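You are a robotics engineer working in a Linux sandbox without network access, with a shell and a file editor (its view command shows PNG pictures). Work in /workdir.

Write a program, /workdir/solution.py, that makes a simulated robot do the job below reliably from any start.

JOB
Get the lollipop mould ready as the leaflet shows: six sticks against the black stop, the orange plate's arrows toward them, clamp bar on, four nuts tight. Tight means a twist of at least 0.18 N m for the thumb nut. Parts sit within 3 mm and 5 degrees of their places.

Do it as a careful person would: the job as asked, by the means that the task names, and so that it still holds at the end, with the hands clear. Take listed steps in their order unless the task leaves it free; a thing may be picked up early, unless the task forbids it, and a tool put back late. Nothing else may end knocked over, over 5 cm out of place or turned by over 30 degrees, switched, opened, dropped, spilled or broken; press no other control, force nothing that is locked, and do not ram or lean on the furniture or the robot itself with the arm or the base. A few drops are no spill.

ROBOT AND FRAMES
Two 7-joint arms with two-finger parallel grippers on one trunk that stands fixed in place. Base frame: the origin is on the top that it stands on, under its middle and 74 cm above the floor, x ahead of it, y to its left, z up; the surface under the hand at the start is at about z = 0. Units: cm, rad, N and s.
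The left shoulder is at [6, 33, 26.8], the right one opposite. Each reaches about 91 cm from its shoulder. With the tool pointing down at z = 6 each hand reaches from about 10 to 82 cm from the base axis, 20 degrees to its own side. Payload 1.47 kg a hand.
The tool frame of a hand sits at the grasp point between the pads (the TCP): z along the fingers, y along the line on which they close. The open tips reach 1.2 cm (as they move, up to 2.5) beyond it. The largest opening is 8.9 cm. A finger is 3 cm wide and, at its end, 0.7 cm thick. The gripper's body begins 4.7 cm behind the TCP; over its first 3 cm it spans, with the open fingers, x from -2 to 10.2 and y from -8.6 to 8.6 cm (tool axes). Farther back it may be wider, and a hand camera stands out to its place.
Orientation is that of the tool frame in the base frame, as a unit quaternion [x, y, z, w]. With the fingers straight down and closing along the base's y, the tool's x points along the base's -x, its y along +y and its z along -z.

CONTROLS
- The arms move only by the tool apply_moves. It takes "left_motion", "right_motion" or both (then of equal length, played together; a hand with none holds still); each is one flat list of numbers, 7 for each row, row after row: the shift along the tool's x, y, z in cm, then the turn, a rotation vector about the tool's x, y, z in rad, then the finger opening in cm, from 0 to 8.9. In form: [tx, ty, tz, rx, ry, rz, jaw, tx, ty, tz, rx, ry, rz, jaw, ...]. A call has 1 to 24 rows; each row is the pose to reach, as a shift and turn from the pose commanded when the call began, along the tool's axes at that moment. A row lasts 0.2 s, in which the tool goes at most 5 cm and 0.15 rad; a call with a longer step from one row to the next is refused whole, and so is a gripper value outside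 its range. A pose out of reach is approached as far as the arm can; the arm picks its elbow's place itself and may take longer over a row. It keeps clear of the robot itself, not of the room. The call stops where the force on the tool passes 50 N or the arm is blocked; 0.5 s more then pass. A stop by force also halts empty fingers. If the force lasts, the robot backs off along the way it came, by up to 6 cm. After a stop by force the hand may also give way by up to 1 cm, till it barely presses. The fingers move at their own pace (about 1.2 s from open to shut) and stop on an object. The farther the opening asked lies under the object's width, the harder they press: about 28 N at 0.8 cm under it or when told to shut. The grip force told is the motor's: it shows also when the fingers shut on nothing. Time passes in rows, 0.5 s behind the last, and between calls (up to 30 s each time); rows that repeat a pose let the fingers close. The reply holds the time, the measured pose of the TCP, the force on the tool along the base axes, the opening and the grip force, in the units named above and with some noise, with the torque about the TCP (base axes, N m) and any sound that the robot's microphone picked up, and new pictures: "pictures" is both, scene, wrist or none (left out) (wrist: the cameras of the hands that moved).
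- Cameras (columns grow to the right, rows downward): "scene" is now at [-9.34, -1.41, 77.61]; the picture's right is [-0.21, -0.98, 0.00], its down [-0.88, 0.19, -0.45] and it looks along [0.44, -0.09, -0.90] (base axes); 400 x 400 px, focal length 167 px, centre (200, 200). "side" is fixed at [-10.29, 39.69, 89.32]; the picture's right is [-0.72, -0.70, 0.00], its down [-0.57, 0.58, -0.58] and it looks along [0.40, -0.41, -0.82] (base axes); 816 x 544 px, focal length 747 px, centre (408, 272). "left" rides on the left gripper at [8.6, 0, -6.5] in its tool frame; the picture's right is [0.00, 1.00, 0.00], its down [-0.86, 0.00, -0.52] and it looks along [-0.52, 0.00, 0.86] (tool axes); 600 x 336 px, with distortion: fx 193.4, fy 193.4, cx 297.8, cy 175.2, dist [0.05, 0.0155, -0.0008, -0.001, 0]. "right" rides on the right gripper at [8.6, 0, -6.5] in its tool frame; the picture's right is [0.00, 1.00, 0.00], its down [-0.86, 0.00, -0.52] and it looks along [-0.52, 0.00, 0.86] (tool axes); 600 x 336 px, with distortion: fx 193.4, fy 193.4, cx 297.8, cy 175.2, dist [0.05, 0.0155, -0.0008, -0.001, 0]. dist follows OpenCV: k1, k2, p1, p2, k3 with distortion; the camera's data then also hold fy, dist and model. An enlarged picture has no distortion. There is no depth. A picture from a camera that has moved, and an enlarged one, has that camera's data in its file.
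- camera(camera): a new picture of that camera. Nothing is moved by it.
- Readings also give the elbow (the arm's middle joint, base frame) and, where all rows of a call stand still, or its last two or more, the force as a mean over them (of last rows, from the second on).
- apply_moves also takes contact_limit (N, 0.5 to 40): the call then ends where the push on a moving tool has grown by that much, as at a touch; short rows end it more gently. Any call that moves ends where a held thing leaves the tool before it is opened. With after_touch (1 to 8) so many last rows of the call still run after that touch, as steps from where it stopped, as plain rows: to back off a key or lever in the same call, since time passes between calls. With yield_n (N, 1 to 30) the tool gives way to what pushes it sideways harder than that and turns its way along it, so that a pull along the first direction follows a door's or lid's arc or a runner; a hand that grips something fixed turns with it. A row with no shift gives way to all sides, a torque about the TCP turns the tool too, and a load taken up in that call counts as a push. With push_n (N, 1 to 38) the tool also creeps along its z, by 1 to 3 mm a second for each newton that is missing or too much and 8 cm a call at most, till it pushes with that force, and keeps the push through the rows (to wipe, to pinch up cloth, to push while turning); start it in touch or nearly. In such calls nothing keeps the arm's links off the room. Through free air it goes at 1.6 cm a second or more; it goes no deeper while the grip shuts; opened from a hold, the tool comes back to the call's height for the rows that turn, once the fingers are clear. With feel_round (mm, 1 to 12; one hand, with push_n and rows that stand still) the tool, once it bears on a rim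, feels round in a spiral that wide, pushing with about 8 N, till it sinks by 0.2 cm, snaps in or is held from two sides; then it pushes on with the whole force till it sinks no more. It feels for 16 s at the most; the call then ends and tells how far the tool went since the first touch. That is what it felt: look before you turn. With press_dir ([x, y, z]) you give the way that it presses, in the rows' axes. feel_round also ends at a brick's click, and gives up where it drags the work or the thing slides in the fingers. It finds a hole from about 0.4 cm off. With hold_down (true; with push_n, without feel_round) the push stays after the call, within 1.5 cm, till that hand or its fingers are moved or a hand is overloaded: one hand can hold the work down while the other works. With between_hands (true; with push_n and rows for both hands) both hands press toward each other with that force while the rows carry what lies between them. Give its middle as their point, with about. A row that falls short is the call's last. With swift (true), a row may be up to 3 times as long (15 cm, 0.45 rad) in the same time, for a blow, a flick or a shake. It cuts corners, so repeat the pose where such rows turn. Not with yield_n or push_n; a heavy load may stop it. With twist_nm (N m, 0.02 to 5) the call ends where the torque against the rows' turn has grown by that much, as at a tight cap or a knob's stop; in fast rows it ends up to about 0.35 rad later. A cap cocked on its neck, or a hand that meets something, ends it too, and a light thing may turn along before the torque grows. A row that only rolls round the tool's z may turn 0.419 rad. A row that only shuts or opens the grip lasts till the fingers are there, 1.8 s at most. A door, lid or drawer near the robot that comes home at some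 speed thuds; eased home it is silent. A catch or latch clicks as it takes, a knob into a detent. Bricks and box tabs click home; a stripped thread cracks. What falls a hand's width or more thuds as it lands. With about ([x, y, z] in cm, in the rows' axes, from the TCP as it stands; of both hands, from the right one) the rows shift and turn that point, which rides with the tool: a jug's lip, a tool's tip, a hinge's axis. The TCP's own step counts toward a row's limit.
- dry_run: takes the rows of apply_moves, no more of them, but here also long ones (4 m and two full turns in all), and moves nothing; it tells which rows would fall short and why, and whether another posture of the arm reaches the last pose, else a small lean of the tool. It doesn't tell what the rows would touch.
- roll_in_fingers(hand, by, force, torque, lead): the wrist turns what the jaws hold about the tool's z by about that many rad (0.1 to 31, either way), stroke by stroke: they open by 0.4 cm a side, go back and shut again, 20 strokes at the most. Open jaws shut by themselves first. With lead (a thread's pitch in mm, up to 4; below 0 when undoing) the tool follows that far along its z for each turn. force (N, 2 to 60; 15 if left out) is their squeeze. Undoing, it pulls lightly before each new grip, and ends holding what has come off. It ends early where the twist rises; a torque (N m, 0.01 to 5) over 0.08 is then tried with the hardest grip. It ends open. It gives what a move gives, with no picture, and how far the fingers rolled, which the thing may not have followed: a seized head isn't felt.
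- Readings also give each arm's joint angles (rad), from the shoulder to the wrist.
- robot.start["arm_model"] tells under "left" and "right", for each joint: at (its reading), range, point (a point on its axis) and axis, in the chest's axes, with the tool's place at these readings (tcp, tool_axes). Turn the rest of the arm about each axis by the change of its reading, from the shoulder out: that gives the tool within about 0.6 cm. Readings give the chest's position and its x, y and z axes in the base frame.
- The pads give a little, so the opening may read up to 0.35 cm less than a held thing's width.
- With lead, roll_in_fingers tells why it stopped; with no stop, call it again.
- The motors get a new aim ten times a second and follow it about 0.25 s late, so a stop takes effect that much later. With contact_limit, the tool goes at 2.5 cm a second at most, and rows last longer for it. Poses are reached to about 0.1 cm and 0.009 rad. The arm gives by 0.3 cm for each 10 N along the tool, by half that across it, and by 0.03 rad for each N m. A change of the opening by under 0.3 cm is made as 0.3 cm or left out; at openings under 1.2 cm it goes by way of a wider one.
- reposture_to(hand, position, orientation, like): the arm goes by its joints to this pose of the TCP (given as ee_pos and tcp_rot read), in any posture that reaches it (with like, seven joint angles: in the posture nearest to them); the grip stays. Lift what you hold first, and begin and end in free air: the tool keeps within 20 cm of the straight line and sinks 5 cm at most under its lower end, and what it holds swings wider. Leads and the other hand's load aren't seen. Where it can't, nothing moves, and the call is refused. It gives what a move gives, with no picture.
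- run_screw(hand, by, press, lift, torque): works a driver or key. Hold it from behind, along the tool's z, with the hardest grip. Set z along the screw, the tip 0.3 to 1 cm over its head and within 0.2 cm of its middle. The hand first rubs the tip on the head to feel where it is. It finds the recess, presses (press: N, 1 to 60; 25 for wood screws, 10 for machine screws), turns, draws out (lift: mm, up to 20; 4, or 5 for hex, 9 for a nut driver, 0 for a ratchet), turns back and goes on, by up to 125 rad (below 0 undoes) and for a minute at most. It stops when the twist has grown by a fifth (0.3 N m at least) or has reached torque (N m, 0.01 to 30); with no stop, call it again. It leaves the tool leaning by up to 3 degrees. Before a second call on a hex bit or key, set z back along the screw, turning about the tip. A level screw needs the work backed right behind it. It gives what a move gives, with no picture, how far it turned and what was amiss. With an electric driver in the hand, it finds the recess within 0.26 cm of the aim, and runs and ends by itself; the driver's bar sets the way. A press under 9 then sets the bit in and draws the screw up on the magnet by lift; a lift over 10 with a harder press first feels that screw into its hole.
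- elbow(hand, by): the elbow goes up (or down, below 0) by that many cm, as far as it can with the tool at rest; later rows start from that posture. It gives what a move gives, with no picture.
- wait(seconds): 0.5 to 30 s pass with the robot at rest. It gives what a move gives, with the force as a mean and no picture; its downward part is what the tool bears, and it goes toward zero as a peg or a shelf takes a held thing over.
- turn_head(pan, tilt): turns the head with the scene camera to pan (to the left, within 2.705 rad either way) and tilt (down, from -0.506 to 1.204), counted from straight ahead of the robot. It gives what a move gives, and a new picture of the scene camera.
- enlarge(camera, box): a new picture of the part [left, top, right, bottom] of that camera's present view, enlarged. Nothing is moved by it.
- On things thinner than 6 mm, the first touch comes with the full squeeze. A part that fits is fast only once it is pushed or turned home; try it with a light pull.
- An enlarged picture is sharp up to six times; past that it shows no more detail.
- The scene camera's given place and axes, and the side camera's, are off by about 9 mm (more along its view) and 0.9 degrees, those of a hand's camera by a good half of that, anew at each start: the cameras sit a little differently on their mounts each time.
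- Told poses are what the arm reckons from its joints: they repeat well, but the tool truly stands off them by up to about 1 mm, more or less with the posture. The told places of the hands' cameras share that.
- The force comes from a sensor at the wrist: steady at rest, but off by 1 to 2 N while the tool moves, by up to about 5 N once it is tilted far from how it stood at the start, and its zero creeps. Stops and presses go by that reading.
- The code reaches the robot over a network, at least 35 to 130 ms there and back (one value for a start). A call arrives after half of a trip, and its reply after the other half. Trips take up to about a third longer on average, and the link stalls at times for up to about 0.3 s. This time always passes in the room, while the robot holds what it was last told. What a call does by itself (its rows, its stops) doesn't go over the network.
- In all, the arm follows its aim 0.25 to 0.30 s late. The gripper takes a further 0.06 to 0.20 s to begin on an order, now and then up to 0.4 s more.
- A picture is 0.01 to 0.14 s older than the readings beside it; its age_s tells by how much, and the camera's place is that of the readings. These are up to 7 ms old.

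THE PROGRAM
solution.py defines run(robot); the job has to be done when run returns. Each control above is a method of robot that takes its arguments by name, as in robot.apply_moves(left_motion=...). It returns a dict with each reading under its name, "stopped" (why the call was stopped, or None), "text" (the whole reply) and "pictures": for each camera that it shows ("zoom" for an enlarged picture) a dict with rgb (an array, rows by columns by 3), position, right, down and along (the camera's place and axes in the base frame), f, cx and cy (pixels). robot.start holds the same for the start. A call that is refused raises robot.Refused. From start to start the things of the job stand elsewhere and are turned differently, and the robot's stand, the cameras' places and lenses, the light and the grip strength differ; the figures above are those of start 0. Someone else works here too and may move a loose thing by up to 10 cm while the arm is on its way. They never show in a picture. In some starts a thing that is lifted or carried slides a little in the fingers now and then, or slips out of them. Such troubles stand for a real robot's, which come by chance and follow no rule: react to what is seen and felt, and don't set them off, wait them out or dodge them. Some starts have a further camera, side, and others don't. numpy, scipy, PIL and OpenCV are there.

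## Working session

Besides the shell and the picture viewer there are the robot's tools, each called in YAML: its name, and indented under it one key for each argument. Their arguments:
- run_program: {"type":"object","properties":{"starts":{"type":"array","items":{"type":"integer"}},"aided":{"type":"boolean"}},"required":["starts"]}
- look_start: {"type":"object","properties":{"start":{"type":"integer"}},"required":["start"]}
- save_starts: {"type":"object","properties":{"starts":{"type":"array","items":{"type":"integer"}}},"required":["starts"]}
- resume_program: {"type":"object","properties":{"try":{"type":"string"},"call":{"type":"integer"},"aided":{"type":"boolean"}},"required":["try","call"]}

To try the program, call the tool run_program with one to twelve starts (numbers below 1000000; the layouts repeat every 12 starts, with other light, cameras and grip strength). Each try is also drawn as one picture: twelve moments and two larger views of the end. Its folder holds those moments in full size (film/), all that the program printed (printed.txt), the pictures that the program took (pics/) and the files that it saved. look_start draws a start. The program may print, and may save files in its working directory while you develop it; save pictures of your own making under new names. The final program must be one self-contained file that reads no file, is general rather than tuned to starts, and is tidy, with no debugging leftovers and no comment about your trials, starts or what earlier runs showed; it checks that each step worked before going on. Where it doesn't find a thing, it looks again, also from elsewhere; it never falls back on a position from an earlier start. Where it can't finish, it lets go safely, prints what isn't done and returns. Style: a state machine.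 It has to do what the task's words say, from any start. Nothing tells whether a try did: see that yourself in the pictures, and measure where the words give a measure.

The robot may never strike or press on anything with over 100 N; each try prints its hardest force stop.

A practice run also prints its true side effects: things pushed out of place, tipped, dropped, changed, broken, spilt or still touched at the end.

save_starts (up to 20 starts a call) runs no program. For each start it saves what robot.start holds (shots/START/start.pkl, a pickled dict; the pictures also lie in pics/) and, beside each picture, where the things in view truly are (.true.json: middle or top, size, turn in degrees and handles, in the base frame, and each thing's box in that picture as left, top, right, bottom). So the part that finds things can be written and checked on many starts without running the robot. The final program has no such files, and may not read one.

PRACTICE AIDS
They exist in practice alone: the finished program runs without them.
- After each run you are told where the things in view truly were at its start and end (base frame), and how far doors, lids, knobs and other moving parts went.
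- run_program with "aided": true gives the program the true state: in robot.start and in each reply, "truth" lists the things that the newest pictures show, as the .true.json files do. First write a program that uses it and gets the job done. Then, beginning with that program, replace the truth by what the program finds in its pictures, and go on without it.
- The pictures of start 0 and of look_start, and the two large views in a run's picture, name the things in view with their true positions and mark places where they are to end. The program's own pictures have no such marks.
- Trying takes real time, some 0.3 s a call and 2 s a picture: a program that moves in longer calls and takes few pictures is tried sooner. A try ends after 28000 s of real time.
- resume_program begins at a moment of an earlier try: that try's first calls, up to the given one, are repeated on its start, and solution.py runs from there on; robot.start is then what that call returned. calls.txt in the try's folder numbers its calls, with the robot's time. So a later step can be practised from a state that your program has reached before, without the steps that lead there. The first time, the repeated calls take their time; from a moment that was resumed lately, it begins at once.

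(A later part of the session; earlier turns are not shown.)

```bash
cd /workdir && cat src/g_job.py
```

```text
# ----------------------------------------------------------------------------------------- job

# Places (x, y toward the hand's own side, yaw) from which a hand looks over the table.
STATIONS = [(30, 14, 0.3), (30, 42, 0.5), (24, -4, 0), (32, 24, 1.5), (30, -4, -1.4), (32, 50, 1.4)]
# Views of the mould (y on it, yaw, lean, distance) that tell where a camera sits on its hand.
CALIBRATION_VIEWS = [(0, 0, 0.3, 24), (-7, 0.9, 0, 20), (7, 1.8, 0, 20), (0, 2.8, 0.25, 20)]
# Circles on which a part that rests on its studs is moved round till its holes find them.
WIGGLES = (0.08, 0.15, 0.22, 0.3, 0.4, 0.15)
# How far a stud has to stand from an arm's base and from the mast for a hand to turn its nut.
BASE_ROOM, MAST_ROOM = 14.0, 10.5
BASE_GIRTH = 9.5        # How far from the axis of an arm's base a part can be lifted freely.
# A finger's outer side: how far out from its pad, and how far back from its tip.
FINGER_PROFILE = [(0, 0), (0.35, 0), (0.7, 0), (1.1, 1.0), (2.0, 2.6), (3.0, 2.6)]
TRIES = 10              # For each step.


class Step:
    """One part to put on: where it belongs on the mould, and where it is let go."""

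    def __init__(self, name, part, place, yaw=0.0):
        self.name, self.part, self.seat = name, part, flat(place, yaw)
        self.failures = 0
        self.rolls = 0


class Job:
    """A state machine: each state is a method that returns the next state."""

    def __init__(self, robot):
        self.robot = robot
        self.left, self.right = Arm(robot, "left"), Arm(robot, "right")
        self.left.other, self.right.other = self.right, self.left
        self.arm = self.left
        self.todo = [Step(f"stick {n}", STICK, (STOP_FACE + 5, y, 2.0), np.pi / 2)
                     for n, y in enumerate(SLOTS, 1)]
        self.todo += [Step(PLATE.name, PLATE, (3.9, 0, 2.0)), Step(BAR.name, BAR, (-3.9, 0, 2.3))]
        self.todo += [Step(f"nut {n}", NUT, (x, y, NUT_START))
                      for n, (x, y) in enumerate(STUDS, 1)]
        self.done = []
        self.mould = None       # Its pose.
        self.home = None        # Where it stood before it was slid to make room.
        self.slides = 0
        self.assembly = MOULD   # Its shape, with all that has been put on.
        self.views = []         # Pictures of the table since the last search began.
        self.known = []         # Poses of loose parts of the kind that is needed now.
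        self.loose = None       # The one of them that is being fetched.
        self.astray = []        # The pose of a part that has missed its place.
        self.missed = []        # Poses of the tool at which it did not get a part.
        self.grip = None        # The tool's pose in that part's frame.
        self.width = 0.0        # The part's, between the pads.
        self.holding = False
        self.askew = False      # Whether the part has turned or slid in the fingers.
        self.on_stud = False    # Whether it is a nut that has been left on its stud.

    def run(self):
        state = self.prepare
        while state:
            try:
                state = state()
            except (Trouble, self.robot.Refused) as trouble:
                if state in (self.give_up, self.finish):
                    break
                print(f"{self.step.name}: {trouble}")
                self.step.failures += 1
                state = self.recover if self.step.failures < TRIES else self.give_up
        print("Not done: " + ", ".join(step.name for step in self.todo) if self.todo
              else "The mould is ready.")

    @property
    def step(self):
        return self.todo[0]

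    @property
    def part(self):
        return self.step.part

    @property
    def seat(self):
        """Where the part is to go, in the base frame."""
        seat = level(self.mould @ self.step.seat)
        return raised(seat, self.step.seat[2, 3] - seat[2, 3])

    # States

    def prepare(self):
        """Clears the view with both arms and finds the mould."""
        arms = [self.left, self.right]
        for arm in arms[::-1] if self.right.tool[1, 3] < -25 else arms:
            arm.park()
        self.find_mould()
        self.take_turn(self.arm)
        return self.make_room

    def make_room(self):
        """Slides the mould a little if a stud stands too near to the robot for a hand."""
        if self.slides >= 3 or self.room_round(self.mould) > 0.3:
            return self.find
        if self.home is None or gap(self.home, self.mould) > 5:
            self.home = self.mould
        self.slides += 1
        goal = self.roomier_place()
        if self.room_round(goal) < self.room_round(self.mould) + 0.3:
            return self.find
        ways = list(product((self.arm, self.arm.other), MOULD.grips()))
        scores = [min(0.5, *arm.rate([self.mould @ grip, goal @ grip])[1]) for arm, grip in ways]
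        arm, grip = ways[np.argmax(scores)]
        self.take_turn(arm)
        arm.fingers(BLOCK_WIDTH + 1.2)
        arm.travel(raised(self.mould @ grip, 8), [self.mould @ grip, goal @ grip])
        self.track_mould()
        arm.move(raised(self.mould @ grip, 8), raised(self.mould @ grip, 4))
        if arm.feel(self.mould @ grip, 5, step=0.3):
            raise Trouble("the fingers met something on the way down to the mould")
        arm.fingers(BLOCK_WIDTH - 0.9)
        arm.feel(goal @ grip, 30, step=0.15)
        self.mould = level(arm.tool @ inverse(grip))
        arm.fingers(BLOCK_WIDTH + 1.2)
        arm.rise(CRUISE_HEIGHT)
        self.track_mould()
        return self.make_room

    def find(self):
        """Finds a loose part for this step and settles the hand and the grip for it."""
        hands = [self.right, self.left] if isinstance(self.part, Strip) else [self.left, self.right]
        wanted = sum(step.part is self.part for step in self.todo) if self.part is NUT else 1
        for arm in hands[::-1] if self.step.failures % 4 == 3 else hands:
            if not self.known:
                self.take_turn(arm)
                self.known = self.survey(self.part, wanted + 9 * (self.step.failures >= 3))
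        if not self.known:
            raise Trouble("no such part is in sight")
        self.width = self.part.size[0]
        arm, self.grip, index, turn = self.choose_grip(hands)
        self.loose = spun(self.known.pop(index), turn)
        self.take_turn(arm)
        return self.approach

    def approach(self):
        """Goes above the part and looks at it closely."""
        arm, part = self.arm, self.part
        pick = self.loose @ self.grip
        arm.fingers(self.width + part.room + 2 * (part is BAR))
        self.go_above(pick)
        views = arm.look_twice(part.corners(self.loose, 1.5))
        self.views += views
        if part is NUT:
            fit = WHOLE_NUT.locate(apply(self.loose, (0, 0, 1)), views)
            if fit.support > 0.55 and not self.is_on_already(fit.place) and (
                    tilt_of(fit.place) > 0.3 or self.cramp(pick[None]) > 0.4):
                self.loose, self.missed = fit.place, self.missed[:-1]
                return self.roll_over
        fit = best_fit(part, self.loose, part.spread(1.0, 0.4), part.spread(1.3, 1.5, 0.2), views,
                       floor=-part.bottom)
        if fit.support < part.least_support or self.is_on_already(fit.place) or (
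                part is PLATE and angle_between(PLATE.by_arrows(fit.place, views), fit.place) > 1):
            raise Trouble("it is not where it was seen")
        self.missed.pop()
        above_table = fit.place[2, 3] + part.bottom
        self.loose = raised(fit.place, -above_table * (above_table < 0.25))
        return self.pick

    def roll_over(self):
        """Takes a toppled or hemmed-in nut to open ground, and rolls it toward upright there."""
        self.step.rolls += 1
        if self.step.rolls > TRIES:
            raise Trouble("it does not stay upright")
        self.loose, self.grip, self.width, goal = self.choose_roll()
        self.go_above(self.loose @ self.grip)
        self.missed.pop()
        self.askew = True
        self.pick()
        self.loose = goal
        self.put_back()
        self.astray = [flat(goal[:3, 3] - (0, 0, 1), 0)]
        return self.recover

    def pick(self):
        """Takes the part, where the fingers have room, and lifts it."""
        arm, part = self.arm, self.part
        grips = np.array([shifted(self.grip, (0, y, 0)) for y in part.shifts])
        self.grip = grips[np.argmin(self.hindrance(self.loose @ grips) + 0.1 * np.abs(part.shifts))]
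        pick = self.loose @ self.grip
        pick = raised(pick, self.overlap(pick))
        self.missed.append(pick)
        clear = max(CARRY_HEIGHT - pick[2, 3], part.top - part.tip_height + 1.5)
        arm.move(raised(pick, clear + 1.5), raised(pick, clear), jaw=self.width + part.room)
        if arm.feel(pick, 5, step=0.3):
            if arm.tool[2, 3] > pick[2, 3] + 0.45:
                raise Trouble("the fingers met something on the way down")
            arm.move(raised(arm.aim, 0.1))
        arm.fingers(max(0, self.width - 0.9))
        if not self.has_hold():
            raise Trouble("the fingers did not get hold of it")
        x, _, z = apply(inverse(self.loose @ self.grip), arm.tool[:3, 3])
        self.grip = self.grip @ pose((x, 0, z))
        aside = self.way_out()
        self.loose = shifted(self.loose, aside)
        if arm.feel(raised(shifted(arm.aim, aside), 1.5), 7, step=0.5):
            self.check_hold()
            self.on_stud = part is NUT and gap(self.loose, self.seat) < 2
            raise Trouble("it does not come up with the fingers")
        self.holding, self.missed = True, self.missed[:-1]
        width, length = part.size
        arm.load = [(*apply(inverse(self.grip), (0, y, 0)), width / 2 + 2)
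                    for y in np.linspace(-1, 1, 5) * (length - width) / 2]
        arm.rise(CARRY_HEIGHT)
        self.check_hold()
        if isinstance(part, Strip):
            self.measure_grip()
        return self.carry

    def carry(self):
        """Brings the part over its place, and measures that place."""
        arm, part = self.arm, self.part
        arm.rise(CARRY_HEIGHT)
        q, scores = arm.rate([spun(self.seat, turn) @ self.grip for turn in part.turns])
        turn = part.turns[np.argmax(np.minimum(scores, 0.6) - 0.04 * np.abs(q[:, 6] - arm.q[6]))]
        self.step.seat = spun(self.step.seat, turn)
        put = self.seat @ self.grip
        above = raised(put, max(CARRY_HEIGHT - put[2, 3], 3))
        if part is PLATE:       # It would hide the mould from there.
            above = arm.first_good([shifted(above, out * self.mould[:3, 0]) for out in (7, 4, 0)])
        arm.travel(above, [put])
        self.measure_grip()
        before = self.mould
        self.track_mould()
        if gap(before, self.mould) > 2:
            return self.carry
        return self.lay if part is STICK else self.lower

    def lay(self):
        """Lays a stick in its grooves and slides it against the stop.

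        Fingers that hold it off its middle may come down on the comb; it then sinks in by itself.
        """
        arm, away = self.arm, self.mould[:3, 0]
        offset = away @ (self.seat @ self.grip - self.seat)[:3, 3]
        spare = np.clip(0.25 - offset / 2, 0.15, 0.45) + 0.3 * (self.step.failures % 2)
        put = shifted(self.seat, spare * away) @ self.grip
        on_comb = self.overlap(put) > 0.75
        if on_comb:
            put = shifted(put, (0.15 - spare) * away)
        arm.move(raised(put, arm.aim[2, 3] - put[2, 3]), raised(put, 1.3))
        arm.feel(raised(put, -0.3), 3, step=0.2)
        height = arm.tool[2, 3] - put[2, 3]
        self.check_hold()
        if height > (1.1 if on_comb else 0.65):
            raise Trouble(f"it came to rest {10 * height:.0f} mm too high")
        if not on_comb:
            arm.move(raised(arm.aim, 0.08))
            at_stop = shifted(arm.aim, -spare * away)
            for _ in range(3):
                arm.feel(shifted(at_stop, -0.55 * away), 2, step=0.06)
                if away @ (arm.tool - at_stop)[:3, 3] < 0.07:
                    break
            if height > 0.3:
                arm.feel(raised(arm.aim, -height), 3)
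        self.let_go()
        arm.rise(CRUISE_HEIGHT)
        return self.inspect

    def lower(self):
        """Lowers a part with holes onto its studs."""
        arm, part = self.arm, self.part
        put = self.seat @ self.grip
        arm.move(raised(put, arm.aim[2, 3] - put[2, 3]),
                 raised(put, STUD_TOP + 0.6 - self.seat[2, 3]))
        arm.feel(raised(put, -0.3), 3, step=0.12 if part is NUT else 0.2)
        allowed = 0.15 if part is NUT else 0.6
        for radius in WIGGLES:
            if arm.tool[2, 3] - put[2, 3] > allowed and self.has_hold():
                arm.wiggle(radius, 4)
        height = arm.tool[2, 3] - put[2, 3]
        self.check_hold()
        if height > (allowed if part is NUT else 0.9):
            raise Trouble(f"it came to rest {10 * height:.0f} mm too high")
        self.let_go()
        self.on_stud = part is NUT
        arm.rise(CRUISE_HEIGHT)
        return self.screw if part is NUT else self.inspect

    def screw(self):
        """Turns the nut down its stud and tightens it."""
        self.step.seat[2, 3] = NUT_START
        arm, first, sweep, posture = self.choose_sweep()
        self.take_turn(arm)
        start = flat(self.seat[:3, 3], first) @ NUT_GRIP
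        arm.fingers(NUT.size[0] + NUT.room)
        arm.travel(raised(start, CRUISE_HEIGHT - start[2, 3]), [start], posture)
        self.on_stud = False
        driver = Driver(arm, self.check_place()[:3, 3], first, sweep)
        self.on_stud = True
        driver.take_hold()
        driver.run_down()
        driver.tighten()
        arm.rise(CRUISE_HEIGHT)
        self.step.seat[2, 3] = NUT_SEAT
        return self.inspect

    def inspect(self):
        """Looks at the part that has just been put on."""
        self.check_place()
        return self.next_step

    def next_step(self):
        """Counts the part as a piece of the mould from now on."""
        step = self.todo.pop(0)
        self.done.append(step)
        self.on_stud = False
        self.assembly = self.assembly.joined(step.part, step.seat)
        if not self.todo:
            return self.finish
        if self.part is not step.part:
            self.known, self.missed = [], []
        if isinstance(step.part, Strip):
            self.track_mould()
        return self.make_room

    def recover(self):
        """Starts the step again from wherever the trouble has left it."""
        if self.holding and self.has_hold():
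            return self.put_back if self.askew or self.step.failures % 4 == 3 else self.carry
        self.let_go()
        self.arm.rise(CRUISE_HEIGHT)
        if self.on_stud:
            return self.screw
        self.known, self.astray = self.astray, []
        return self.make_room if self.mould is not None else self.prepare

    def put_back(self):
< truncated lines 331-391 >
... for side in (-1, 1)]
        return (np.array(points) @ np.swapaxes(tools, -1, -2))[..., :3]

    def overlap(self, tools, spare=0.0):
        """How far the fingers would reach into the table or the mould at these poses."""
        points = self.finger_points(tools)
        ground = self.assembly.height_at(apply(inverse(self.mould), points), spare)
        return np.maximum(0, ground + 0.08 - points[..., 2]).max(-1)

    def lies_over_mould(self, tools):
        """At which of these poses the hand leans so far that its body could touch the mould."""
        body = tools[:, None, :3, 3] - np.array([[3], [10], [17]]) * tools[:, None, :3, 2]
        return (tools[:, 2, 2] > -0.7) & MOULD.covers(self.mould, body, 6).any(1)

    def cramp(self, tools):
        """A toll for picks at which the mould, or whatever is near a nut, leaves little room."""
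        toll = 0.25 * sum(np.minimum(self.overlap(tools, spare), 1) for spare in (0.1, 0.45))
        if self.part is NUT:
            points = self.finger_points(tools)[:, 18:]      # Without those that touch the nut.
            met = taken_up(self.views, np.maximum(points, (-np.inf, -np.inf, 1.2)))
            toll += 0.3 * self.overlap(tools) + 0.5 * ramp(
                np.sum(met & (points[..., 2] < 2.4), 1), 0, 10)
        return toll

    def hindrance(self, tools):
        """A toll for cramped picks, and for such as have failed."""
        toll = self.cramp(tools)
        for missed in self.missed:
            toll += 0.3 * ((np.linalg.norm((tools - missed)[:, :2, 3], axis=1) < 1)
                           & (tools[:, :3, 0] @ missed[:3, 0] > 0.9))
        return toll

    def way_out(self):
        """The level shift that takes the part clear of an arm's base, if it lies close to one."""
        outs = np.vstack([(self.part.corners(self.loose) - arm.chain.shoulder) * (1, 1, 0)
                          for arm in (self.left, self.right)])
        distances = np.linalg.norm(outs, axis=1)
        return unit(outs[np.argmin(distances)]) * np.clip(BASE_GIRTH - distances.min(), 0, 2.5)

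    def choose_grip(self, hands):
        """The arm, grip, known part and turn of it with which both pick and put are easiest.

        A part that lies on the mould goes first, and one that was missed before goes last.
        """
        part, options = self.part, []
        ways = list(product(range(len(self.known)), part.turns))
        places = np.array([spun(self.known[index], turn) for index, turn in ways])
        order = -2.0 * MOULD.covers(self.mould, places[:, :3, 3], 0.5)
        for missed in self.missed:
            order += 0.3 * (np.linalg.norm((places - missed)[:, :2, 3], axis=1) < 1.5)
        for arm, grip in product(hands, part.grips()):
            lean = abs(lean_of(grip))
            strain = lean * (0.3 + 0.04 * abs(grip[1, 3])) + 2 * max(0, lean - 0.5)
            costs = order + strain + 0.25 * (arm is not hands[0])
            if options and max(option[0] for option in options) > 0.33 - costs.min():
                continue
            put = arm.rate([spun(self.seat, turn) @ grip for turn in part.turns])[1].max()
            q, picks = arm.rate(places @ grip)
            scores = np.minimum(picks, min(put, 0.4)) + 0.02 * picks - 0.015 * np.abs(q[:, 6])
            scores -= costs + self.hindrance(places @ grip)
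            options += [(score, arm, grip, *way) for score, pick, way in zip(scores, picks, ways)
                        if min(pick, put) > 0.05]
        if not options:
            raise Trouble("no hand can take it to its place")
        return max(options, key=lambda option: option[0])[1:]

    def choose_roll(self):
        """Level axes at the nut, a grip in them, its width, and where to take those axes."""
        ground, tilt, axis = self.open_ground(), tilt_of(self.loose), self.loose[:3, 2]
        axes = flat(self.loose[:3, 3], np.arctan2(axis[0], -axis[1]))
        goals = [tipped(raised(ground, height), rest - tilt) for rest, height in WHOLE_NUT.rests]
        turns = NUT.turns[::2] if np.sin(tilt) < 0.25 else [0]
        options = [self.best_roll([spun(axes, turn) for turn in turns], NUT.size[0], goals, 0)]
        if abs(np.cos(tilt)) < 0.25:    # On its rim it can also be taken by its faces.
            options.append(self.best_roll([axes @ flat((0, 0.25, 0), np.pi / 2)], NUT.top,
                                          [spun(raised(ground, axes[2, 3]), np.pi / 2)], 1))
        score, *choice = max(options, key=lambda option: option[0])
        if score < -5:
            raise Trouble(f"the {self.arm.side} hand cannot get it to open ground")
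        return choice

    def best_roll(self, frames, width, goals, quarters):
        """Rates the grips in these frames; each goal leaves one more quarter turn to be made."""
        def merits(tools):
            margins = self.arm.rate(tools)[1]
            possible = (margins > 0.05) & (tools[:, 2, 2] < -np.cos(WHOLE_NUT.stroke[0] + 0.05))
            possible &= ~self.lies_over_mould(tools)
            return np.where(possible, np.minimum(margins, 0.4), -9) - self.hindrance(tools)

        self.width = width
        ways = list(product((0, 0.3, 0.7, *WHOLE_NUT.stroke), (0, 0.6, -0.6, 1.15, -1.15), (1, -1)))
        grips = np.array([WHOLE_NUT.grip(*way) for way in ways])
        picks = np.array([merits(frame @ grips) for frame in frames])
        puts = np.array([merits(goal @ grips) - 0.4 * left
                         for left, goal in enumerate(goals, quarters)])
        scores = picks.max(0) + puts.max(0) - np.abs(ways) @ (0.1, 0.05, 0)
        way = np.argmax(scores)
        return (scores[way], frames[picks[:, way].argmax()], grips[way], width,
                goals[puts[:, way].argmax()])

    def open_ground(self):
        """A pose on bare table, near the nut, at which the hand has room to roll it over."""
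        places = np.array(list(product(range(12, 41, 3), range(-48, 49, 3), [1.2])))
        round_about = np.vstack([circle((0, 0, 0), radius, 16)[:, :3] for radius in (1, 3, 5)])
        distances = np.linalg.norm(places - self.loose[:3, 3], axis=1)
        costs = 0.004 * distances + taken_up(self.views, places[:, None] + round_about).sum(1) / 6
        best = np.repeat(np.argsort(costs)[:60], 8)
        spots = np.array([flat(place, turn * np.pi / 4) for turn, place in enumerate(places[best])])
        ends = [spots @ WHOLE_NUT.grip(lean, 1.15) for lean in WHOLE_NUT.stroke]
        scores = np.min([self.arm.rate(tools)[1] - self.overlap(tools, 3)
                         - self.lies_over_mould(tools) for tools in ends], 0)
        return raised(spots[np.argmax(np.minimum(scores, 0.6) - costs[best])], -1.2)

    def choose_sweep(self):
        """The arm, and its stretch of yaws, with which this nut is turned down soonest."""
        self.arm.other.mould = self.mould
        for margin in (0.2, 0, -0.4):       # The robot's own guard has the last word.
            options = [(arm, *sweep) for arm in (self.arm, self.arm.other)
                       for sweep in Driver.sweeps(arm, self.seat[:3, 3], margin)]
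            if options:
                return min(options, key=lambda way: 2.6 / way[2] + (way[0] is not self.arm))
        raise Trouble("no hand has room to turn it")

    def room_round(self, mould):
        """How much more room the studs leave than the hands need."""
        studs = apply(mould, np.c_[STUDS, np.zeros(4)])[:, :2]
        return min(np.linalg.norm(studs - place[:2], axis=1).min() - room for place, room in (
            (self.left.chain.shoulder, BASE_ROOM), (self.right.chain.shoulder, BASE_ROOM),
            (np.zeros(2), MAST_ROOM)))

    def roomier_place(self):
        """The nearest place on bare table, within 4 cm of its home, with room round the studs."""
        middle, things = self.mould[:3, 3], np.zeros((0, 3))
        self.hover()
        for jaw in (2, WIDE_OPEN):      # The fingers hide different things.
            self.arm.fingers(jaw)
            view = self.arm.look(MOULD.corners(self.mould, 8))
            rgb, _, points = view.plan(middle[:2] - 24, middle[:2] + 24, 0, 4)
            taken = (colours(rgb)["any"] > 0.5) & view.shows(points, [MOULD.hull(self.mould, 1)])
            things = np.r_[things, points[cv2.erode(taken.astype(np.uint8), np.ones((3, 3))) > 0]]
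        moves = [(x, y, turn) for x in np.arange(-4, 4.1, 0.5) for y in np.arange(-4, 4.1, 0.5)
                 for turn in np.arange(-0.24, 0.25, 0.06) if np.hypot(x, y) <= 4]
        places = [spun(shifted(self.home, (x, y, 0)), turn) for x, y, turn in moves]
        merits = [min(self.room_round(place), 1.5) - 0.1 * np.linalg.norm([x, y, 10 * turn])
                  - 0.6 * MOULD.covers(place, things, 3).any()
                  for place, (x, y, turn) in zip(places, moves)]
        return next((places[index] for index in np.argsort(merits)[::-1]
                     if not MOULD.covers(places[index], things, 1.1).any()), self.mould)

    # Eyes

    def hover(self):
        """Takes the camera high over the mould."""
        arm, middle, yaw = self.arm, self.mould[:3, 3], yaw_of(self.mould)
        arm.travel(arm.first_good([arm.camera_at(middle, 30, yaw + turn, 0.4)
                                   for turn in (0, 0.5, -0.5, 1, -1)]))

    def overviews(self, first):
        """Pairs of wide pictures: of the mould if something has gone wrong, then of the table."""
        arm = self.arm
        if self.step.failures and self.mould is not None:
            self.hover()
            yield arm.look_twice()
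        for x, y, yaw in STATIONS[first:] + STATIONS[:first]:
            views = []
            for back in (0, 6):
                arm.travel(arm.first_good([downward((x - back + out, arm.sign * (y - back), 27),
                                                    arm.sign * (yaw + turn), 0.4)
                                           for out in (0, 5) for turn in (0, 0.5, -0.5)]))
                views.append(arm.look())
            yield views

    def survey(self, part, wanted):
        """Looks over the table, from one place after another, till enough loose parts are found."""
        found, self.views = [], []
        if not self.holding:
            self.arm.fingers(WIDE_OPEN)
        for views in self.overviews(1 if isinstance(part, Strip) else 0):
            self.views += views
            for fit in sightings(views, part):
                if (part is MOULD or not self.is_on_already(fit.place)) and all(
                        np.hypot(*(fit.place - other)[:2, 3]) > 1.5 for other in found):
                    found.append(PLATE.by_arrows(fit.place, views) if part is PLATE else fit.place)
            if len(found) >= wanted:
                break
        return found

    def is_on_already(self, place):
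        """Whether this is where an earlier step has put a part of the kind that is needed now."""
        return any(np.hypot(*(place - self.mould @ step.seat)[:2, 3]) < 1.5
                   for step in self.done if step.part is self.part)

    def find_mould(self):
        mould, self.arm.mould = self.survey(MOULD, 1), None
        if not mould:
            raise Trouble("the mould is not in sight")
        self.mould = self.arm.mould = flat((*mould[0][:2, 3], 0), yaw_of(mould[0]))

    def calibrate(self):
        """Finds where the camera really sits on the hand, from several views of the mould."""
        arm, fits = self.arm, []
        arm.fingers(WIDE_OPEN)
        for y, yaw, lean, distance in CALIBRATION_VIEWS:
            arm.travel(arm.first_good([
                arm.camera_at(apply(self.mould, (0, arm.sign * y + aside, 2)), distance + more,
                              yaw_of(self.mould) + arm.sign * (yaw + turn), lean)
                for more in (0, 4) for aside in (0, -5, 5) for turn in (0, 0.3, -0.3)]))
            view = arm.look(MOULD.corners(self.mould, 1.5))
            fit = Fit(self.assembly, self.mould, (1.6, 1.6, 1.3, 0.015, 0.015, 0.05), [view])
            if fit.support > 0.6:
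                fits.append(fit)
                arm.mount, self.mould, error = true_mount(fits, arm.told_mount)
        if len(fits) < 3 or error > 0.0015:
            arm.mount = arm.told_mount
            self.find_mould()
            raise Trouble("the views of the mould do not agree")
        arm.calibrated = True

    def track_mould(self):
        """Measures the mould anew from where the hand is; looks for it if it is not there."""
        arm = self.arm
        hidden = [self.part.hull(arm.tool @ inverse(self.grip))] if self.holding else []
        fit = best_fit(self.assembly, level(self.mould), (0.3, 0.3, 0.15, 0.002, 0.002, 0.015),
                       (1.8, 1.8, 0.2, 0.002, 0.002, 0.1),
                       [arm.look(MOULD.corners(self.mould, 1))], hidden)
        if fit.support < 0.5:
            self.find_mould()
            raise Trouble("the mould was not where it had been")
        self.mould = arm.mould = fit.place

    def measure_grip(self):
        """Measures how the part lies in the fingers."""
        arm, part = self.arm, self.part
        arm.settle()
        guess = arm.tool @ inverse(self.grip)
        views = [arm.look([point for point in part.corners(guess, 1.5 if part is STICK else 0.5)
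                           if apply(inverse(arm.tool), point)[0] > -7])]
        fit = best_fit(part, guess, *part.in_hand, views)
        self.check_hold()
        slip = np.abs(part.corners(fit.place) - part.corners(guess)).max()
        if (fit.support < 0.55 or slip > 0.8) and self.step.failures < TRIES / 2:
            self.askew = True
            raise Trouble("it has moved in the fingers")
        if fit.support > 0.5:
            self.grip = inverse(fit.place) @ arm.tool

    def check_place(self):
        """Makes sure that the part sits where it belongs, and returns its pose."""
        part, seat = self.part, self.seat
        views = self.arm.look_twice(part.corners(seat, 1.5))
        fit = best_fit(part, seat, part.spread(0.4, 0.3), part.spread(1.2, 1.5, 0.15), views,
                       self.assembly.solid(self.mould), floor=min(seat[2, 3], NUT_SEAT))
        if fit.support < part.least_support:
            raise Trouble("it is not to be seen in its place")
        if not self.is_seated(fit.place):
            self.track_mould()      # It may have moved along with the part.
        if not self.is_seated(fit.place):
            self.astray = [fit.place]
            raise Trouble("it does not sit right")
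        return fit.place

    def is_seated(self, place):
        """A part that is down on its studs is in place even if it has dragged the mould a bit."""
        part = self.part
        ends = [(0, side * part.size[1] / 2, part.top) for side in (-1, 1)]
        miss = apply(place, ends) - apply(self.seat, ends)
        aside, above = (0.2, 0.4) if part is STICK else (0.7, 0.3)
        return np.abs(miss[:, :2]).max() < aside and miss[:, 2].max() < above


def run(robot):
    Job(robot).run()
```

```bash
cd /workdir && ls runs | tail -30; ls runs/036_start154; sed -n 30,60p runs/036_start154/calls.txt | cut -c1-260; cat solution.py | head -60
```

```text
031_start97
031_start98
031_start99
032_start108
032_start109
032_start110
032_start111
032_start112
032_start113
032_start114
032_start115
032_start116
032_start117
032_start118
032_start119
034_start118
035_start118
036_start123
036_start124
036_start125
036_start130
036_start135
036_start136
036_start142
036_start154
036_start166
036_start178
036_start190
036_start202
037_start154
calls.txt
film
film.png
pics
printed.txt
solution.py
state_111.pkl
state_127.pkl
state_140.pkl
state_157.pkl
state_170.pkl
state_186.pkl
state_199.pkl
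state_216.pkl
state_229.pkl
state_246.pkl
state_259.pkl
state_26.pkl
state_277.pkl
state_316.pkl
state_331.pkl
state_362.pkl
state_377.pkl
state_401.pkl
state_410.pkl
state_45.pkl
state_468.pkl
state_481.pkl
state_490.pkl
state_547.pkl
state_560.pkl
state_569.pkl
state_626.pkl
state_639.pkl
state_64.pkl
state_648.pkl
state_659.pkl
state_83.pkl
trace.txt
views.pkl
30 48.4 s enlarge
31 50.3 s apply_moves
32 51.4 s wait
33 51.5 s enlarge
34 53.4 s apply_moves
35 55.8 s reposture_to
36 56.9 s wait
37 57.0 s enlarge
38 58.4 s apply_moves
39 61.8 s apply_moves
40 63.1 s apply_moves
41 65.7 s apply_moves
42 67.4 s apply_moves
43 68.7 s apply_moves
44 69.8 s wait
45 70.0 s enlarge
46 72.5 s reposture_to
47 74.2 s apply_moves
48 75.3 s wait
49 75.5 s enlarge
50 77.4 s apply_moves
51 78.6 s wait
52 78.7 s enlarge
53 80.8 s apply_moves
54 83.1 s reposture_to
55 84.2 s wait
56 84.4 s enlarge
57 85.6 s apply_moves
58 89.1 s apply_moves
59 90.6 s apply_moves
60 92.7 s apply_moves
import numpy as np
def run(robot):
    def show(r): print(r['time'], r['left_ee_pos'], 'F', r['left_contact_force'], 'T', r['left_wrist_torque'], r['left_grip_width'], r['left_grip_force'], np.round(r['left_joint angles'],2).tolist(), r['stopped'])
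    show(robot.wait(seconds=0.5))
    for k in range(14):
        r = robot.apply_moves(left_motion=[0.22, 0.02, 0, 0, 0, 0.0135, 4.7])
        show(r)
        if r['stopped']: print(r['text'])
    robot.camera(camera='scene')
```

```bash
cd /workdir && grep -n -i "stop" runs/036_start154/trace.txt | cut -c1-330 | head -20; echo; grep -n -i "50" runs/036_start166/printed.txt | head; cat runs/037_start154/printed.txt | cut -c1-220; cat dev/tb.sh
```

```text
45:41 65.7 apply L13 [23.67,13.51,3.44] y81.7 l0.00 w5.59 g25.4 F[-1.7,-4.2,-0.2] T[-0.13,0.24,-0.1] q[0.1,-0.3,0.9,2.9,0.6,0.5,-1.3] stops so far: 1, the hardest at 50 N stopped in row 10 (left hand): the force on the tool passed its limit at 50 N (the readings are from after the stop); the commanded pose is now the measured on
46:42 67.4 apply L1 [23.66,13.51,3.44] y81.8 l0.00 w6.81 g0.0 F[-0.2,0.2,-0.2] T[-0.03,-0.03,-0.01] q[0.1,-0.3,0.9,2.9,0.6,0.5,-1.3] stops so far: 1, the hardest at 50 N
47:43 68.7 apply L3 [23.65,13.58,12.01] y82.3 l-0.00 w6.81 g0.0 F[0.0,0.1,-0.3] T[0.01,-0.01,0.0] q[0.2,-0.7,0.7,2.9,0.5,0.9,-1.3] stops so far: 1, the hardest at 50 N
52:46 72.5 repos L0 [21.36,14.43,21.49] y-8.2 l0.40 w6.81 g0.1 F[-0.4,-0.3,-0.5] T[0.05,0.0,-0.03] q[0.8,-0.5,-0.1,2.5,0.1,1.4,-2.6] stops so far: 1, the hardest at 50 N
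53:47 74.2 apply L1 [21.36,14.42,21.49] y-8.2 l0.40 w2.0 g0.0 F[-0.3,-0.2,-0.5] T[0.03,0.02,-0.02] q[0.8,-0.5,-0.1,2.5,0.1,1.4,-2.6] stops so far: 1, the hardest at 50 N
55:50 77.4 apply L1 [21.36,14.42,21.47] y-8.2 l0.40 w8.89 g0.0 F[-0.3,-0.3,-0.5] T[0.03,0.03,-0.02] q[0.8,-0.5,-0.1,2.5,0.1,1.4,-2.6] stops so far: 1, the hardest at 50 N
58:53 80.8 apply L1 [21.36,14.42,21.47] y-8.2 l0.40 w6.76 g0.1 F[-0.1,-0.4,-0.3] T[0.05,0.03,-0.03] q[0.8,-0.5,-0.1,2.5,0.2,1.4,-2.6] stops so far: 1, the hardest at 50 N
59:54 83.1 repos L0 [23.68,13.64,11.97] y81.8 l0.00 w6.76 g0.0 F[-0.2,-0.3,-0.1] T[0.05,-0.04,-0.01] q[0.2,-0.7,0.7,2.9,0.6,1.0,-1.3] stops so far: 1, the hardest at 50 N
63:57 85.6 apply L2 [23.63,13.53,7.52] y81.7 l-0.00 w6.76 g0.2 F[0.2,0.3,0.0] T[-0.05,0.01,0.0] q[0.2,-0.6,0.8,2.9,0.6,0.7,-1.3] stops so far: 1, the hardest at 50 N
64:58 89.1 apply L14 [23.71,13.55,3.51] y81.7 l-0.00 w6.76 g0.0 F[-0.2,-0.1,0.3] T[0.02,-0.05,0.0] q[0.1,-0.4,0.9,3.0,0.6,0.5,-1.3] stops so far: 1, the hardest at 50 N
65:59 90.6 apply L1 [23.67,13.56,3.5] y81.6 l-0.00 w5.59 g25.7 F[0.4,-1.4,0.2] T[0.03,0.16,0.06] q[0.1,-0.4,0.9,3.0,0.6,0.5,-1.3] stops so far: 1, the hardest at 50 N
66:60 92.7 apply L19 [23.7,13.11,3.45] y80.9 l-0.00 w5.59 g26.0 F[0.4,-3.0,0.0] T[0.07,0.3,0.19] q[0.1,-0.3,0.9,2.9,0.6,0.5,-1.3] stops so far: 2, the hardest at 50 N stopped in row 8 (left hand): the force on the tool passed its limit at 50 N (the readings are from after the stop); the commanded pose is now the measured one
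67:61 94.0 apply L1 [23.7,13.23,3.44] y80.9 l-0.00 w6.81 g0.0 F[-0.4,-0.4,0.0] T[0.07,-0.06,0.0] q[0.1,-0.3,0.9,2.9,0.6,0.5,-1.3] stops so far: 2, the hardest at 50 N
68:62 95.5 apply L3 [23.66,13.21,11.99] y80.9 l-0.01 w6.81 g0.0 F[-0.1,-0.5,0.1] T[0.07,-0.01,-0.01] q[0.2,-0.7,0.7,2.9,0.5,0.9,-1.3] stops so far: 2, the hardest at 50 N
73:65 99.2 repos L0 [21.39,14.07,21.52] y-9.4 l0.40 w6.81 g0.1 F[-0.4,-0.2,-0.7] T[0.03,0.01,-0.02] q[0.9,-0.5,-0.1,2.5,0.1,1.4,-2.6] stops so far: 2, the hardest at 50 N
74:66 100.9 apply L1 [21.38,14.07,21.51] y-9.4 l0.40 w2.0 g0.1 F[-0.2,-0.4,-0.3] T[0.05,0.01,-0.03] q[0.9,-0.5,-0.1,2.5,0.1,1.4,-2.6] stops so far: 2, the hardest at 50 N
76:69 104.1 apply L1 [21.38,14.07,21.5] y-9.4 l0.40 w8.84 g0.1 F[-0.2,-0.5,-0.5] T[0.06,0.02,-0.03] q[0.9,-0.5,-0.1,2.5,0.1,1.4,-2.6] stops so far: 2, the hardest at 50 N
79:72 107.5 apply L1 [21.38,14.07,21.5] y-9.4 l0.40 w6.76 g0.1 F[-0.2,-0.4,-0.5] T[0.05,0.03,-0.02] q[0.9,-0.5,-0.1,2.5,0.1,1.4,-2.6] stops so far: 2, the hardest at 50 N
80:73 109.8 repos L0 [23.7,13.28,12.01] y80.9 l0.00 w6.76 g0.0 F[-0.1,-0.2,0.0] T[0.03,-0.02,-0.01] q[0.2,-0.7,0.7,2.9,0.6,1.0,-1.3] stops so far: 2, the hardest at 50 N
84:76 112.6 apply L3 [23.67,13.23,7.42] y80.7 l0.00 w6.76 g0.0 F[-0.1,-0.4,0.0] T[0.07,-0.02,-0.01] q[0.1,-0.6,0.8,2.9,0.6,0.7,-1.3] stops so far: 2, the hardest at 50 N

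64.2 [23.83, 14.35, 3.47] F [1.3, -1.0, 0.0] T [0.02, 0.15, 0.07] 5.59 25.9 [0.1, -0.36, 0.88, 2.97, 0.63, 0.49, -1.29] None
65.1 [23.82, 14.34, 3.46] F [1.9, 5.3, 2.3] T [0.25, 0.24, 0.16] 5.59 26.1 [0.1, -0.36, 0.89, 2.96, 0.62, 0.49, -1.29] None
66.0 [23.81, 14.31, 3.46] F [-0.2, 9.4, 4.6] T [0.12, -0.11, 0.49] 5.59 26.2 [0.09, -0.36, 0.89, 2.96, 0.61, 0.49, -1.28] None
66.9 [23.71, 13.99, 3.43] F [0.3, 4.9, 0.6] T [0.13, 0.05, 0.57] 5.59 26.2 [0.1, -0.35, 0.9, 2.96, 0.61, 0.49, -1.28] None
67.9 [23.62, 13.7, 3.45] F [-1.3, 6.4, 3.2] T [0.26, 0.08, 0.4] 5.59 26.0 [0.1, -0.34, 0.9, 2.95, 0.6, 0.49, -1.29] None
68.9 [23.57, 13.53, 3.42] F [0.3, 4.7, -0.2] T [0.3, -0.16, 0.62] 5.59 26.4 [0.1, -0.34, 0.9, 2.95, 0.6, 0.48, -1.3] None
69.8 [23.49, 13.27, 3.42] F [-2.6, 6.4, 1.1] T [-0.03, -0.33, 0.25] 5.59 26.2 [0.1, -0.33, 0.9, 2.94, 0.59, 0.48, -1.3] None
70.9 [23.44, 13.0, 3.41] F [-3.6, 6.7, 1.4] T [-0.09, -0.51, 0.39] 5.59 26.5 [0.08, -0.34, 0.93, 2.94, 0.62, 0.49, -1.33] None
71.9 [23.36, 12.72, 3.46] F [-1.7, 6.0, 1.9] T [0.22, 0.42, 0.15] 5.59 26.4 [0.08, -0.33, 0.95, 2.93, 0.61, 0.48, -1.32] None
72.8 [23.37, 12.62, 3.43] F [-3.9, 6.8, 3.8] T [0.08, -0.16, 0.48] 5.59 26.1 [0.08, -0.33, 0.94, 2.93, 0.61, 0.48, -1.34] None
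73.7 [23.31, 12.34, 3.42] F [-0.6, 7.8, 1.0] T [-0.02, -0.44, 0.3] 5.59 26.5 [0.08, -0.32, 0.95, 2.93, 0.6, 0.48, -1.34] None
74.6 [23.23, 12.15, 3.44] F [-0.9, 6.5, 1.4] T [0.12, -0.35, 0.33] 5.59 26.0 [0.08, -0.32, 0.96, 2.92, 0.59, 0.48, -1.33] None
75.5 [23.15, 11.95, 3.45] F [-2.6, 8.6, 6.4] T [0.29, 0.01, 0.63] 5.59 26.5 [0.09, -0.31, 0.95, 2.92, 0.59, 0.48, -1.35] None
76.3 [23.09, 11.67, 3.45] F [1.6, 3.0, -0.5] T [-0.05, 0.12, 0.21] 5.59 26.0 [0.08, -0.31, 0.96, 2.92, 0.58, 0.48, -1.34] None
77.3 [22.98, 11.43, 3.47] F [-2.2, 6.3, 2.7] T [0.01, -0.14, 0.22] 5.59 25.9 [0.09, -0.31, 0.96, 2.92, 0.58, 0.47, -1.35] None
#!/bin/bash
# tb.sh run before after [width] : context round each TROUBLE
grep -v "dry_r every\|enlar" /workdir/runs/$1/trace.txt | sed 's/ q\[[^]]*\]//; s/stopped in row \([0-9]*\) ([a-z]* hand):/STOP\1/; s/the force on the tool changed.*/force/; s/; the commanded.*//; s/ apply / /; s/ p-\?0.000 r-\?0.000//; s/ T\[[^]]*\]//' | grep -B$2 -A$3 "${5:-TROUBLE}" | cut -c1-${4:-150}
```

```bash
cd /workdir && for s in 130 142 154 166 178 190 202; do echo == $s; grep -B1 "passed its limit" runs/036_start$s/trace.txt | cut -c1-135; done; for d in runs/03[12]_start*; do n=$(grep -c "w5.5[0-9] g2" $d/trace.txt 2>/dev/null); [ "$n" != "0" ] && echo $d $n; done 2>/dev/null | head -30
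```

```text
== 130
== 142
== 154
40 63.1 apply L1 [23.85,14.34,3.46] y84.3 l0.01 w5.59 g26.8 F[-1.7,0.7,3.7] T[0.18,0.35,-0.06] q[0.1,-0.4,0.9,3.0,0.6,0.5,-1.3] 
41 65.7 apply L13 [23.67,13.51,3.44] y81.7 l0.00 w5.59 g25.4 F[-1.7,-4.2,-0.2] T[-0.13,0.24,-0.1] q[0.1,-0.3,0.9,2.9,0.6,0.5,-1.3] stop
--
59 90.6 apply L1 [23.67,13.56,3.5] y81.6 l-0.00 w5.59 g25.7 F[0.4,-1.4,0.2] T[0.03,0.16,0.06] q[0.1,-0.4,0.9,3.0,0.6,0.5,-1.3] stops so
60 92.7 apply L19 [23.7,13.11,3.45] y80.9 l-0.00 w5.59 g26.0 F[0.4,-3.0,0.0] T[0.07,0.3,0.19] q[0.1,-0.3,0.9,2.9,0.6,0.5,-1.3] stops so
--
78 117.6 apply L1 [23.73,13.25,3.46] y80.7 l0.00 w5.59 g26.4 F[-0.1,-1.1,-0.1] T[0.09,0.23,0.13] q[0.1,-0.3,0.9,2.9,0.6,0.5,-1.3] stops
79 119.4 apply L17 [23.76,12.99,3.46] y80.3 l-0.00 w5.59 g26.9 F[1.0,-3.5,-0.1] T[0.03,0.33,0.16] q[0.1,-0.3,0.9,2.9,0.6,0.5,-1.3] stop
== 166
43 60.6 apply L13 [23.65,12.76,3.42] y79.4 l-0.00 w5.62 g24.7 F[-1.0,6.2,0.0] T[-0.04,-0.1,0.06] q[2.0,-0.6,-1.3,2.9,-1.0,0.7,-0.2] 
44 62.9 apply L12 [23.67,11.56,3.43] y76.5 l-0.00 w5.62 g25.3 F[-1.6,1.4,0.1] T[-0.08,-0.45,0.08] q[2.0,-0.6,-1.4,2.8,-1.0,0.7,-0.2] st
== 178
== 190
44 61.6 apply L13 [24.52,12.88,3.53] y82.5 l-0.01 w5.59 g24.9 F[-1.5,4.2,0.3] T[0.08,0.07,-0.22] q[2.0,-0.6,-1.4,2.9,-1.0,0.7,-0.2] 
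45 64.8 apply L12 [25.33,11.23,3.54] y81.0 l-0.00 w5.59 g24.8 F[0.5,-0.3,0.4] T[-0.07,0.12,-0.09] q[2.1,-0.5,-1.4,2.8,-1.0,0.7,-0.2] st
== 202
42 62.9 apply L13 [23.54,13.03,3.4] y80.7 l-0.01 w5.6 g23.6 F[-0.7,7.6,1.5] T[0.3,0.29,0.44] q[0.1,-0.3,1.0,2.9,0.6,0.5,-1.3] 
43 64.4 apply L12 [23.58,12.55,3.37] y79.5 l-0.01 w5.6 g23.6 F[2.7,-4.3,-0.2] T[0.05,0.16,0.21] q[0.1,-0.3,1.0,2.9,0.6,0.5,-1.3] stops 
--
62 89.9 apply L1 [23.59,13.09,3.4] y79.3 l-0.00 w5.6 g22.9 F[0.0,-1.2,0.0] T[0.13,-0.02,0.13] q[0.5,-0.2,0.4,3.0,0.2,0.4,-1.1] stops so
63 93.4 apply L16 [23.57,11.5,3.4] y75.8 l-0.00 w5.6 g23.2 F[-1.7,-1.1,-0.1] T[0.03,0.11,-0.04] q[0.5,-0.2,0.5,2.9,0.2,0.4,-1.1] stops 
runs/031_start101 6
runs/031_start102 8
runs/031_start95 6
runs/031_start97 7
runs/032_start108
runs/032_start109
runs/032_start110
runs/032_start111
runs/032_start112
runs/032_start113
runs/032_start114
runs/032_start115
runs/032_start116
runs/032_start117
runs/032_start118
runs/032_start119
```

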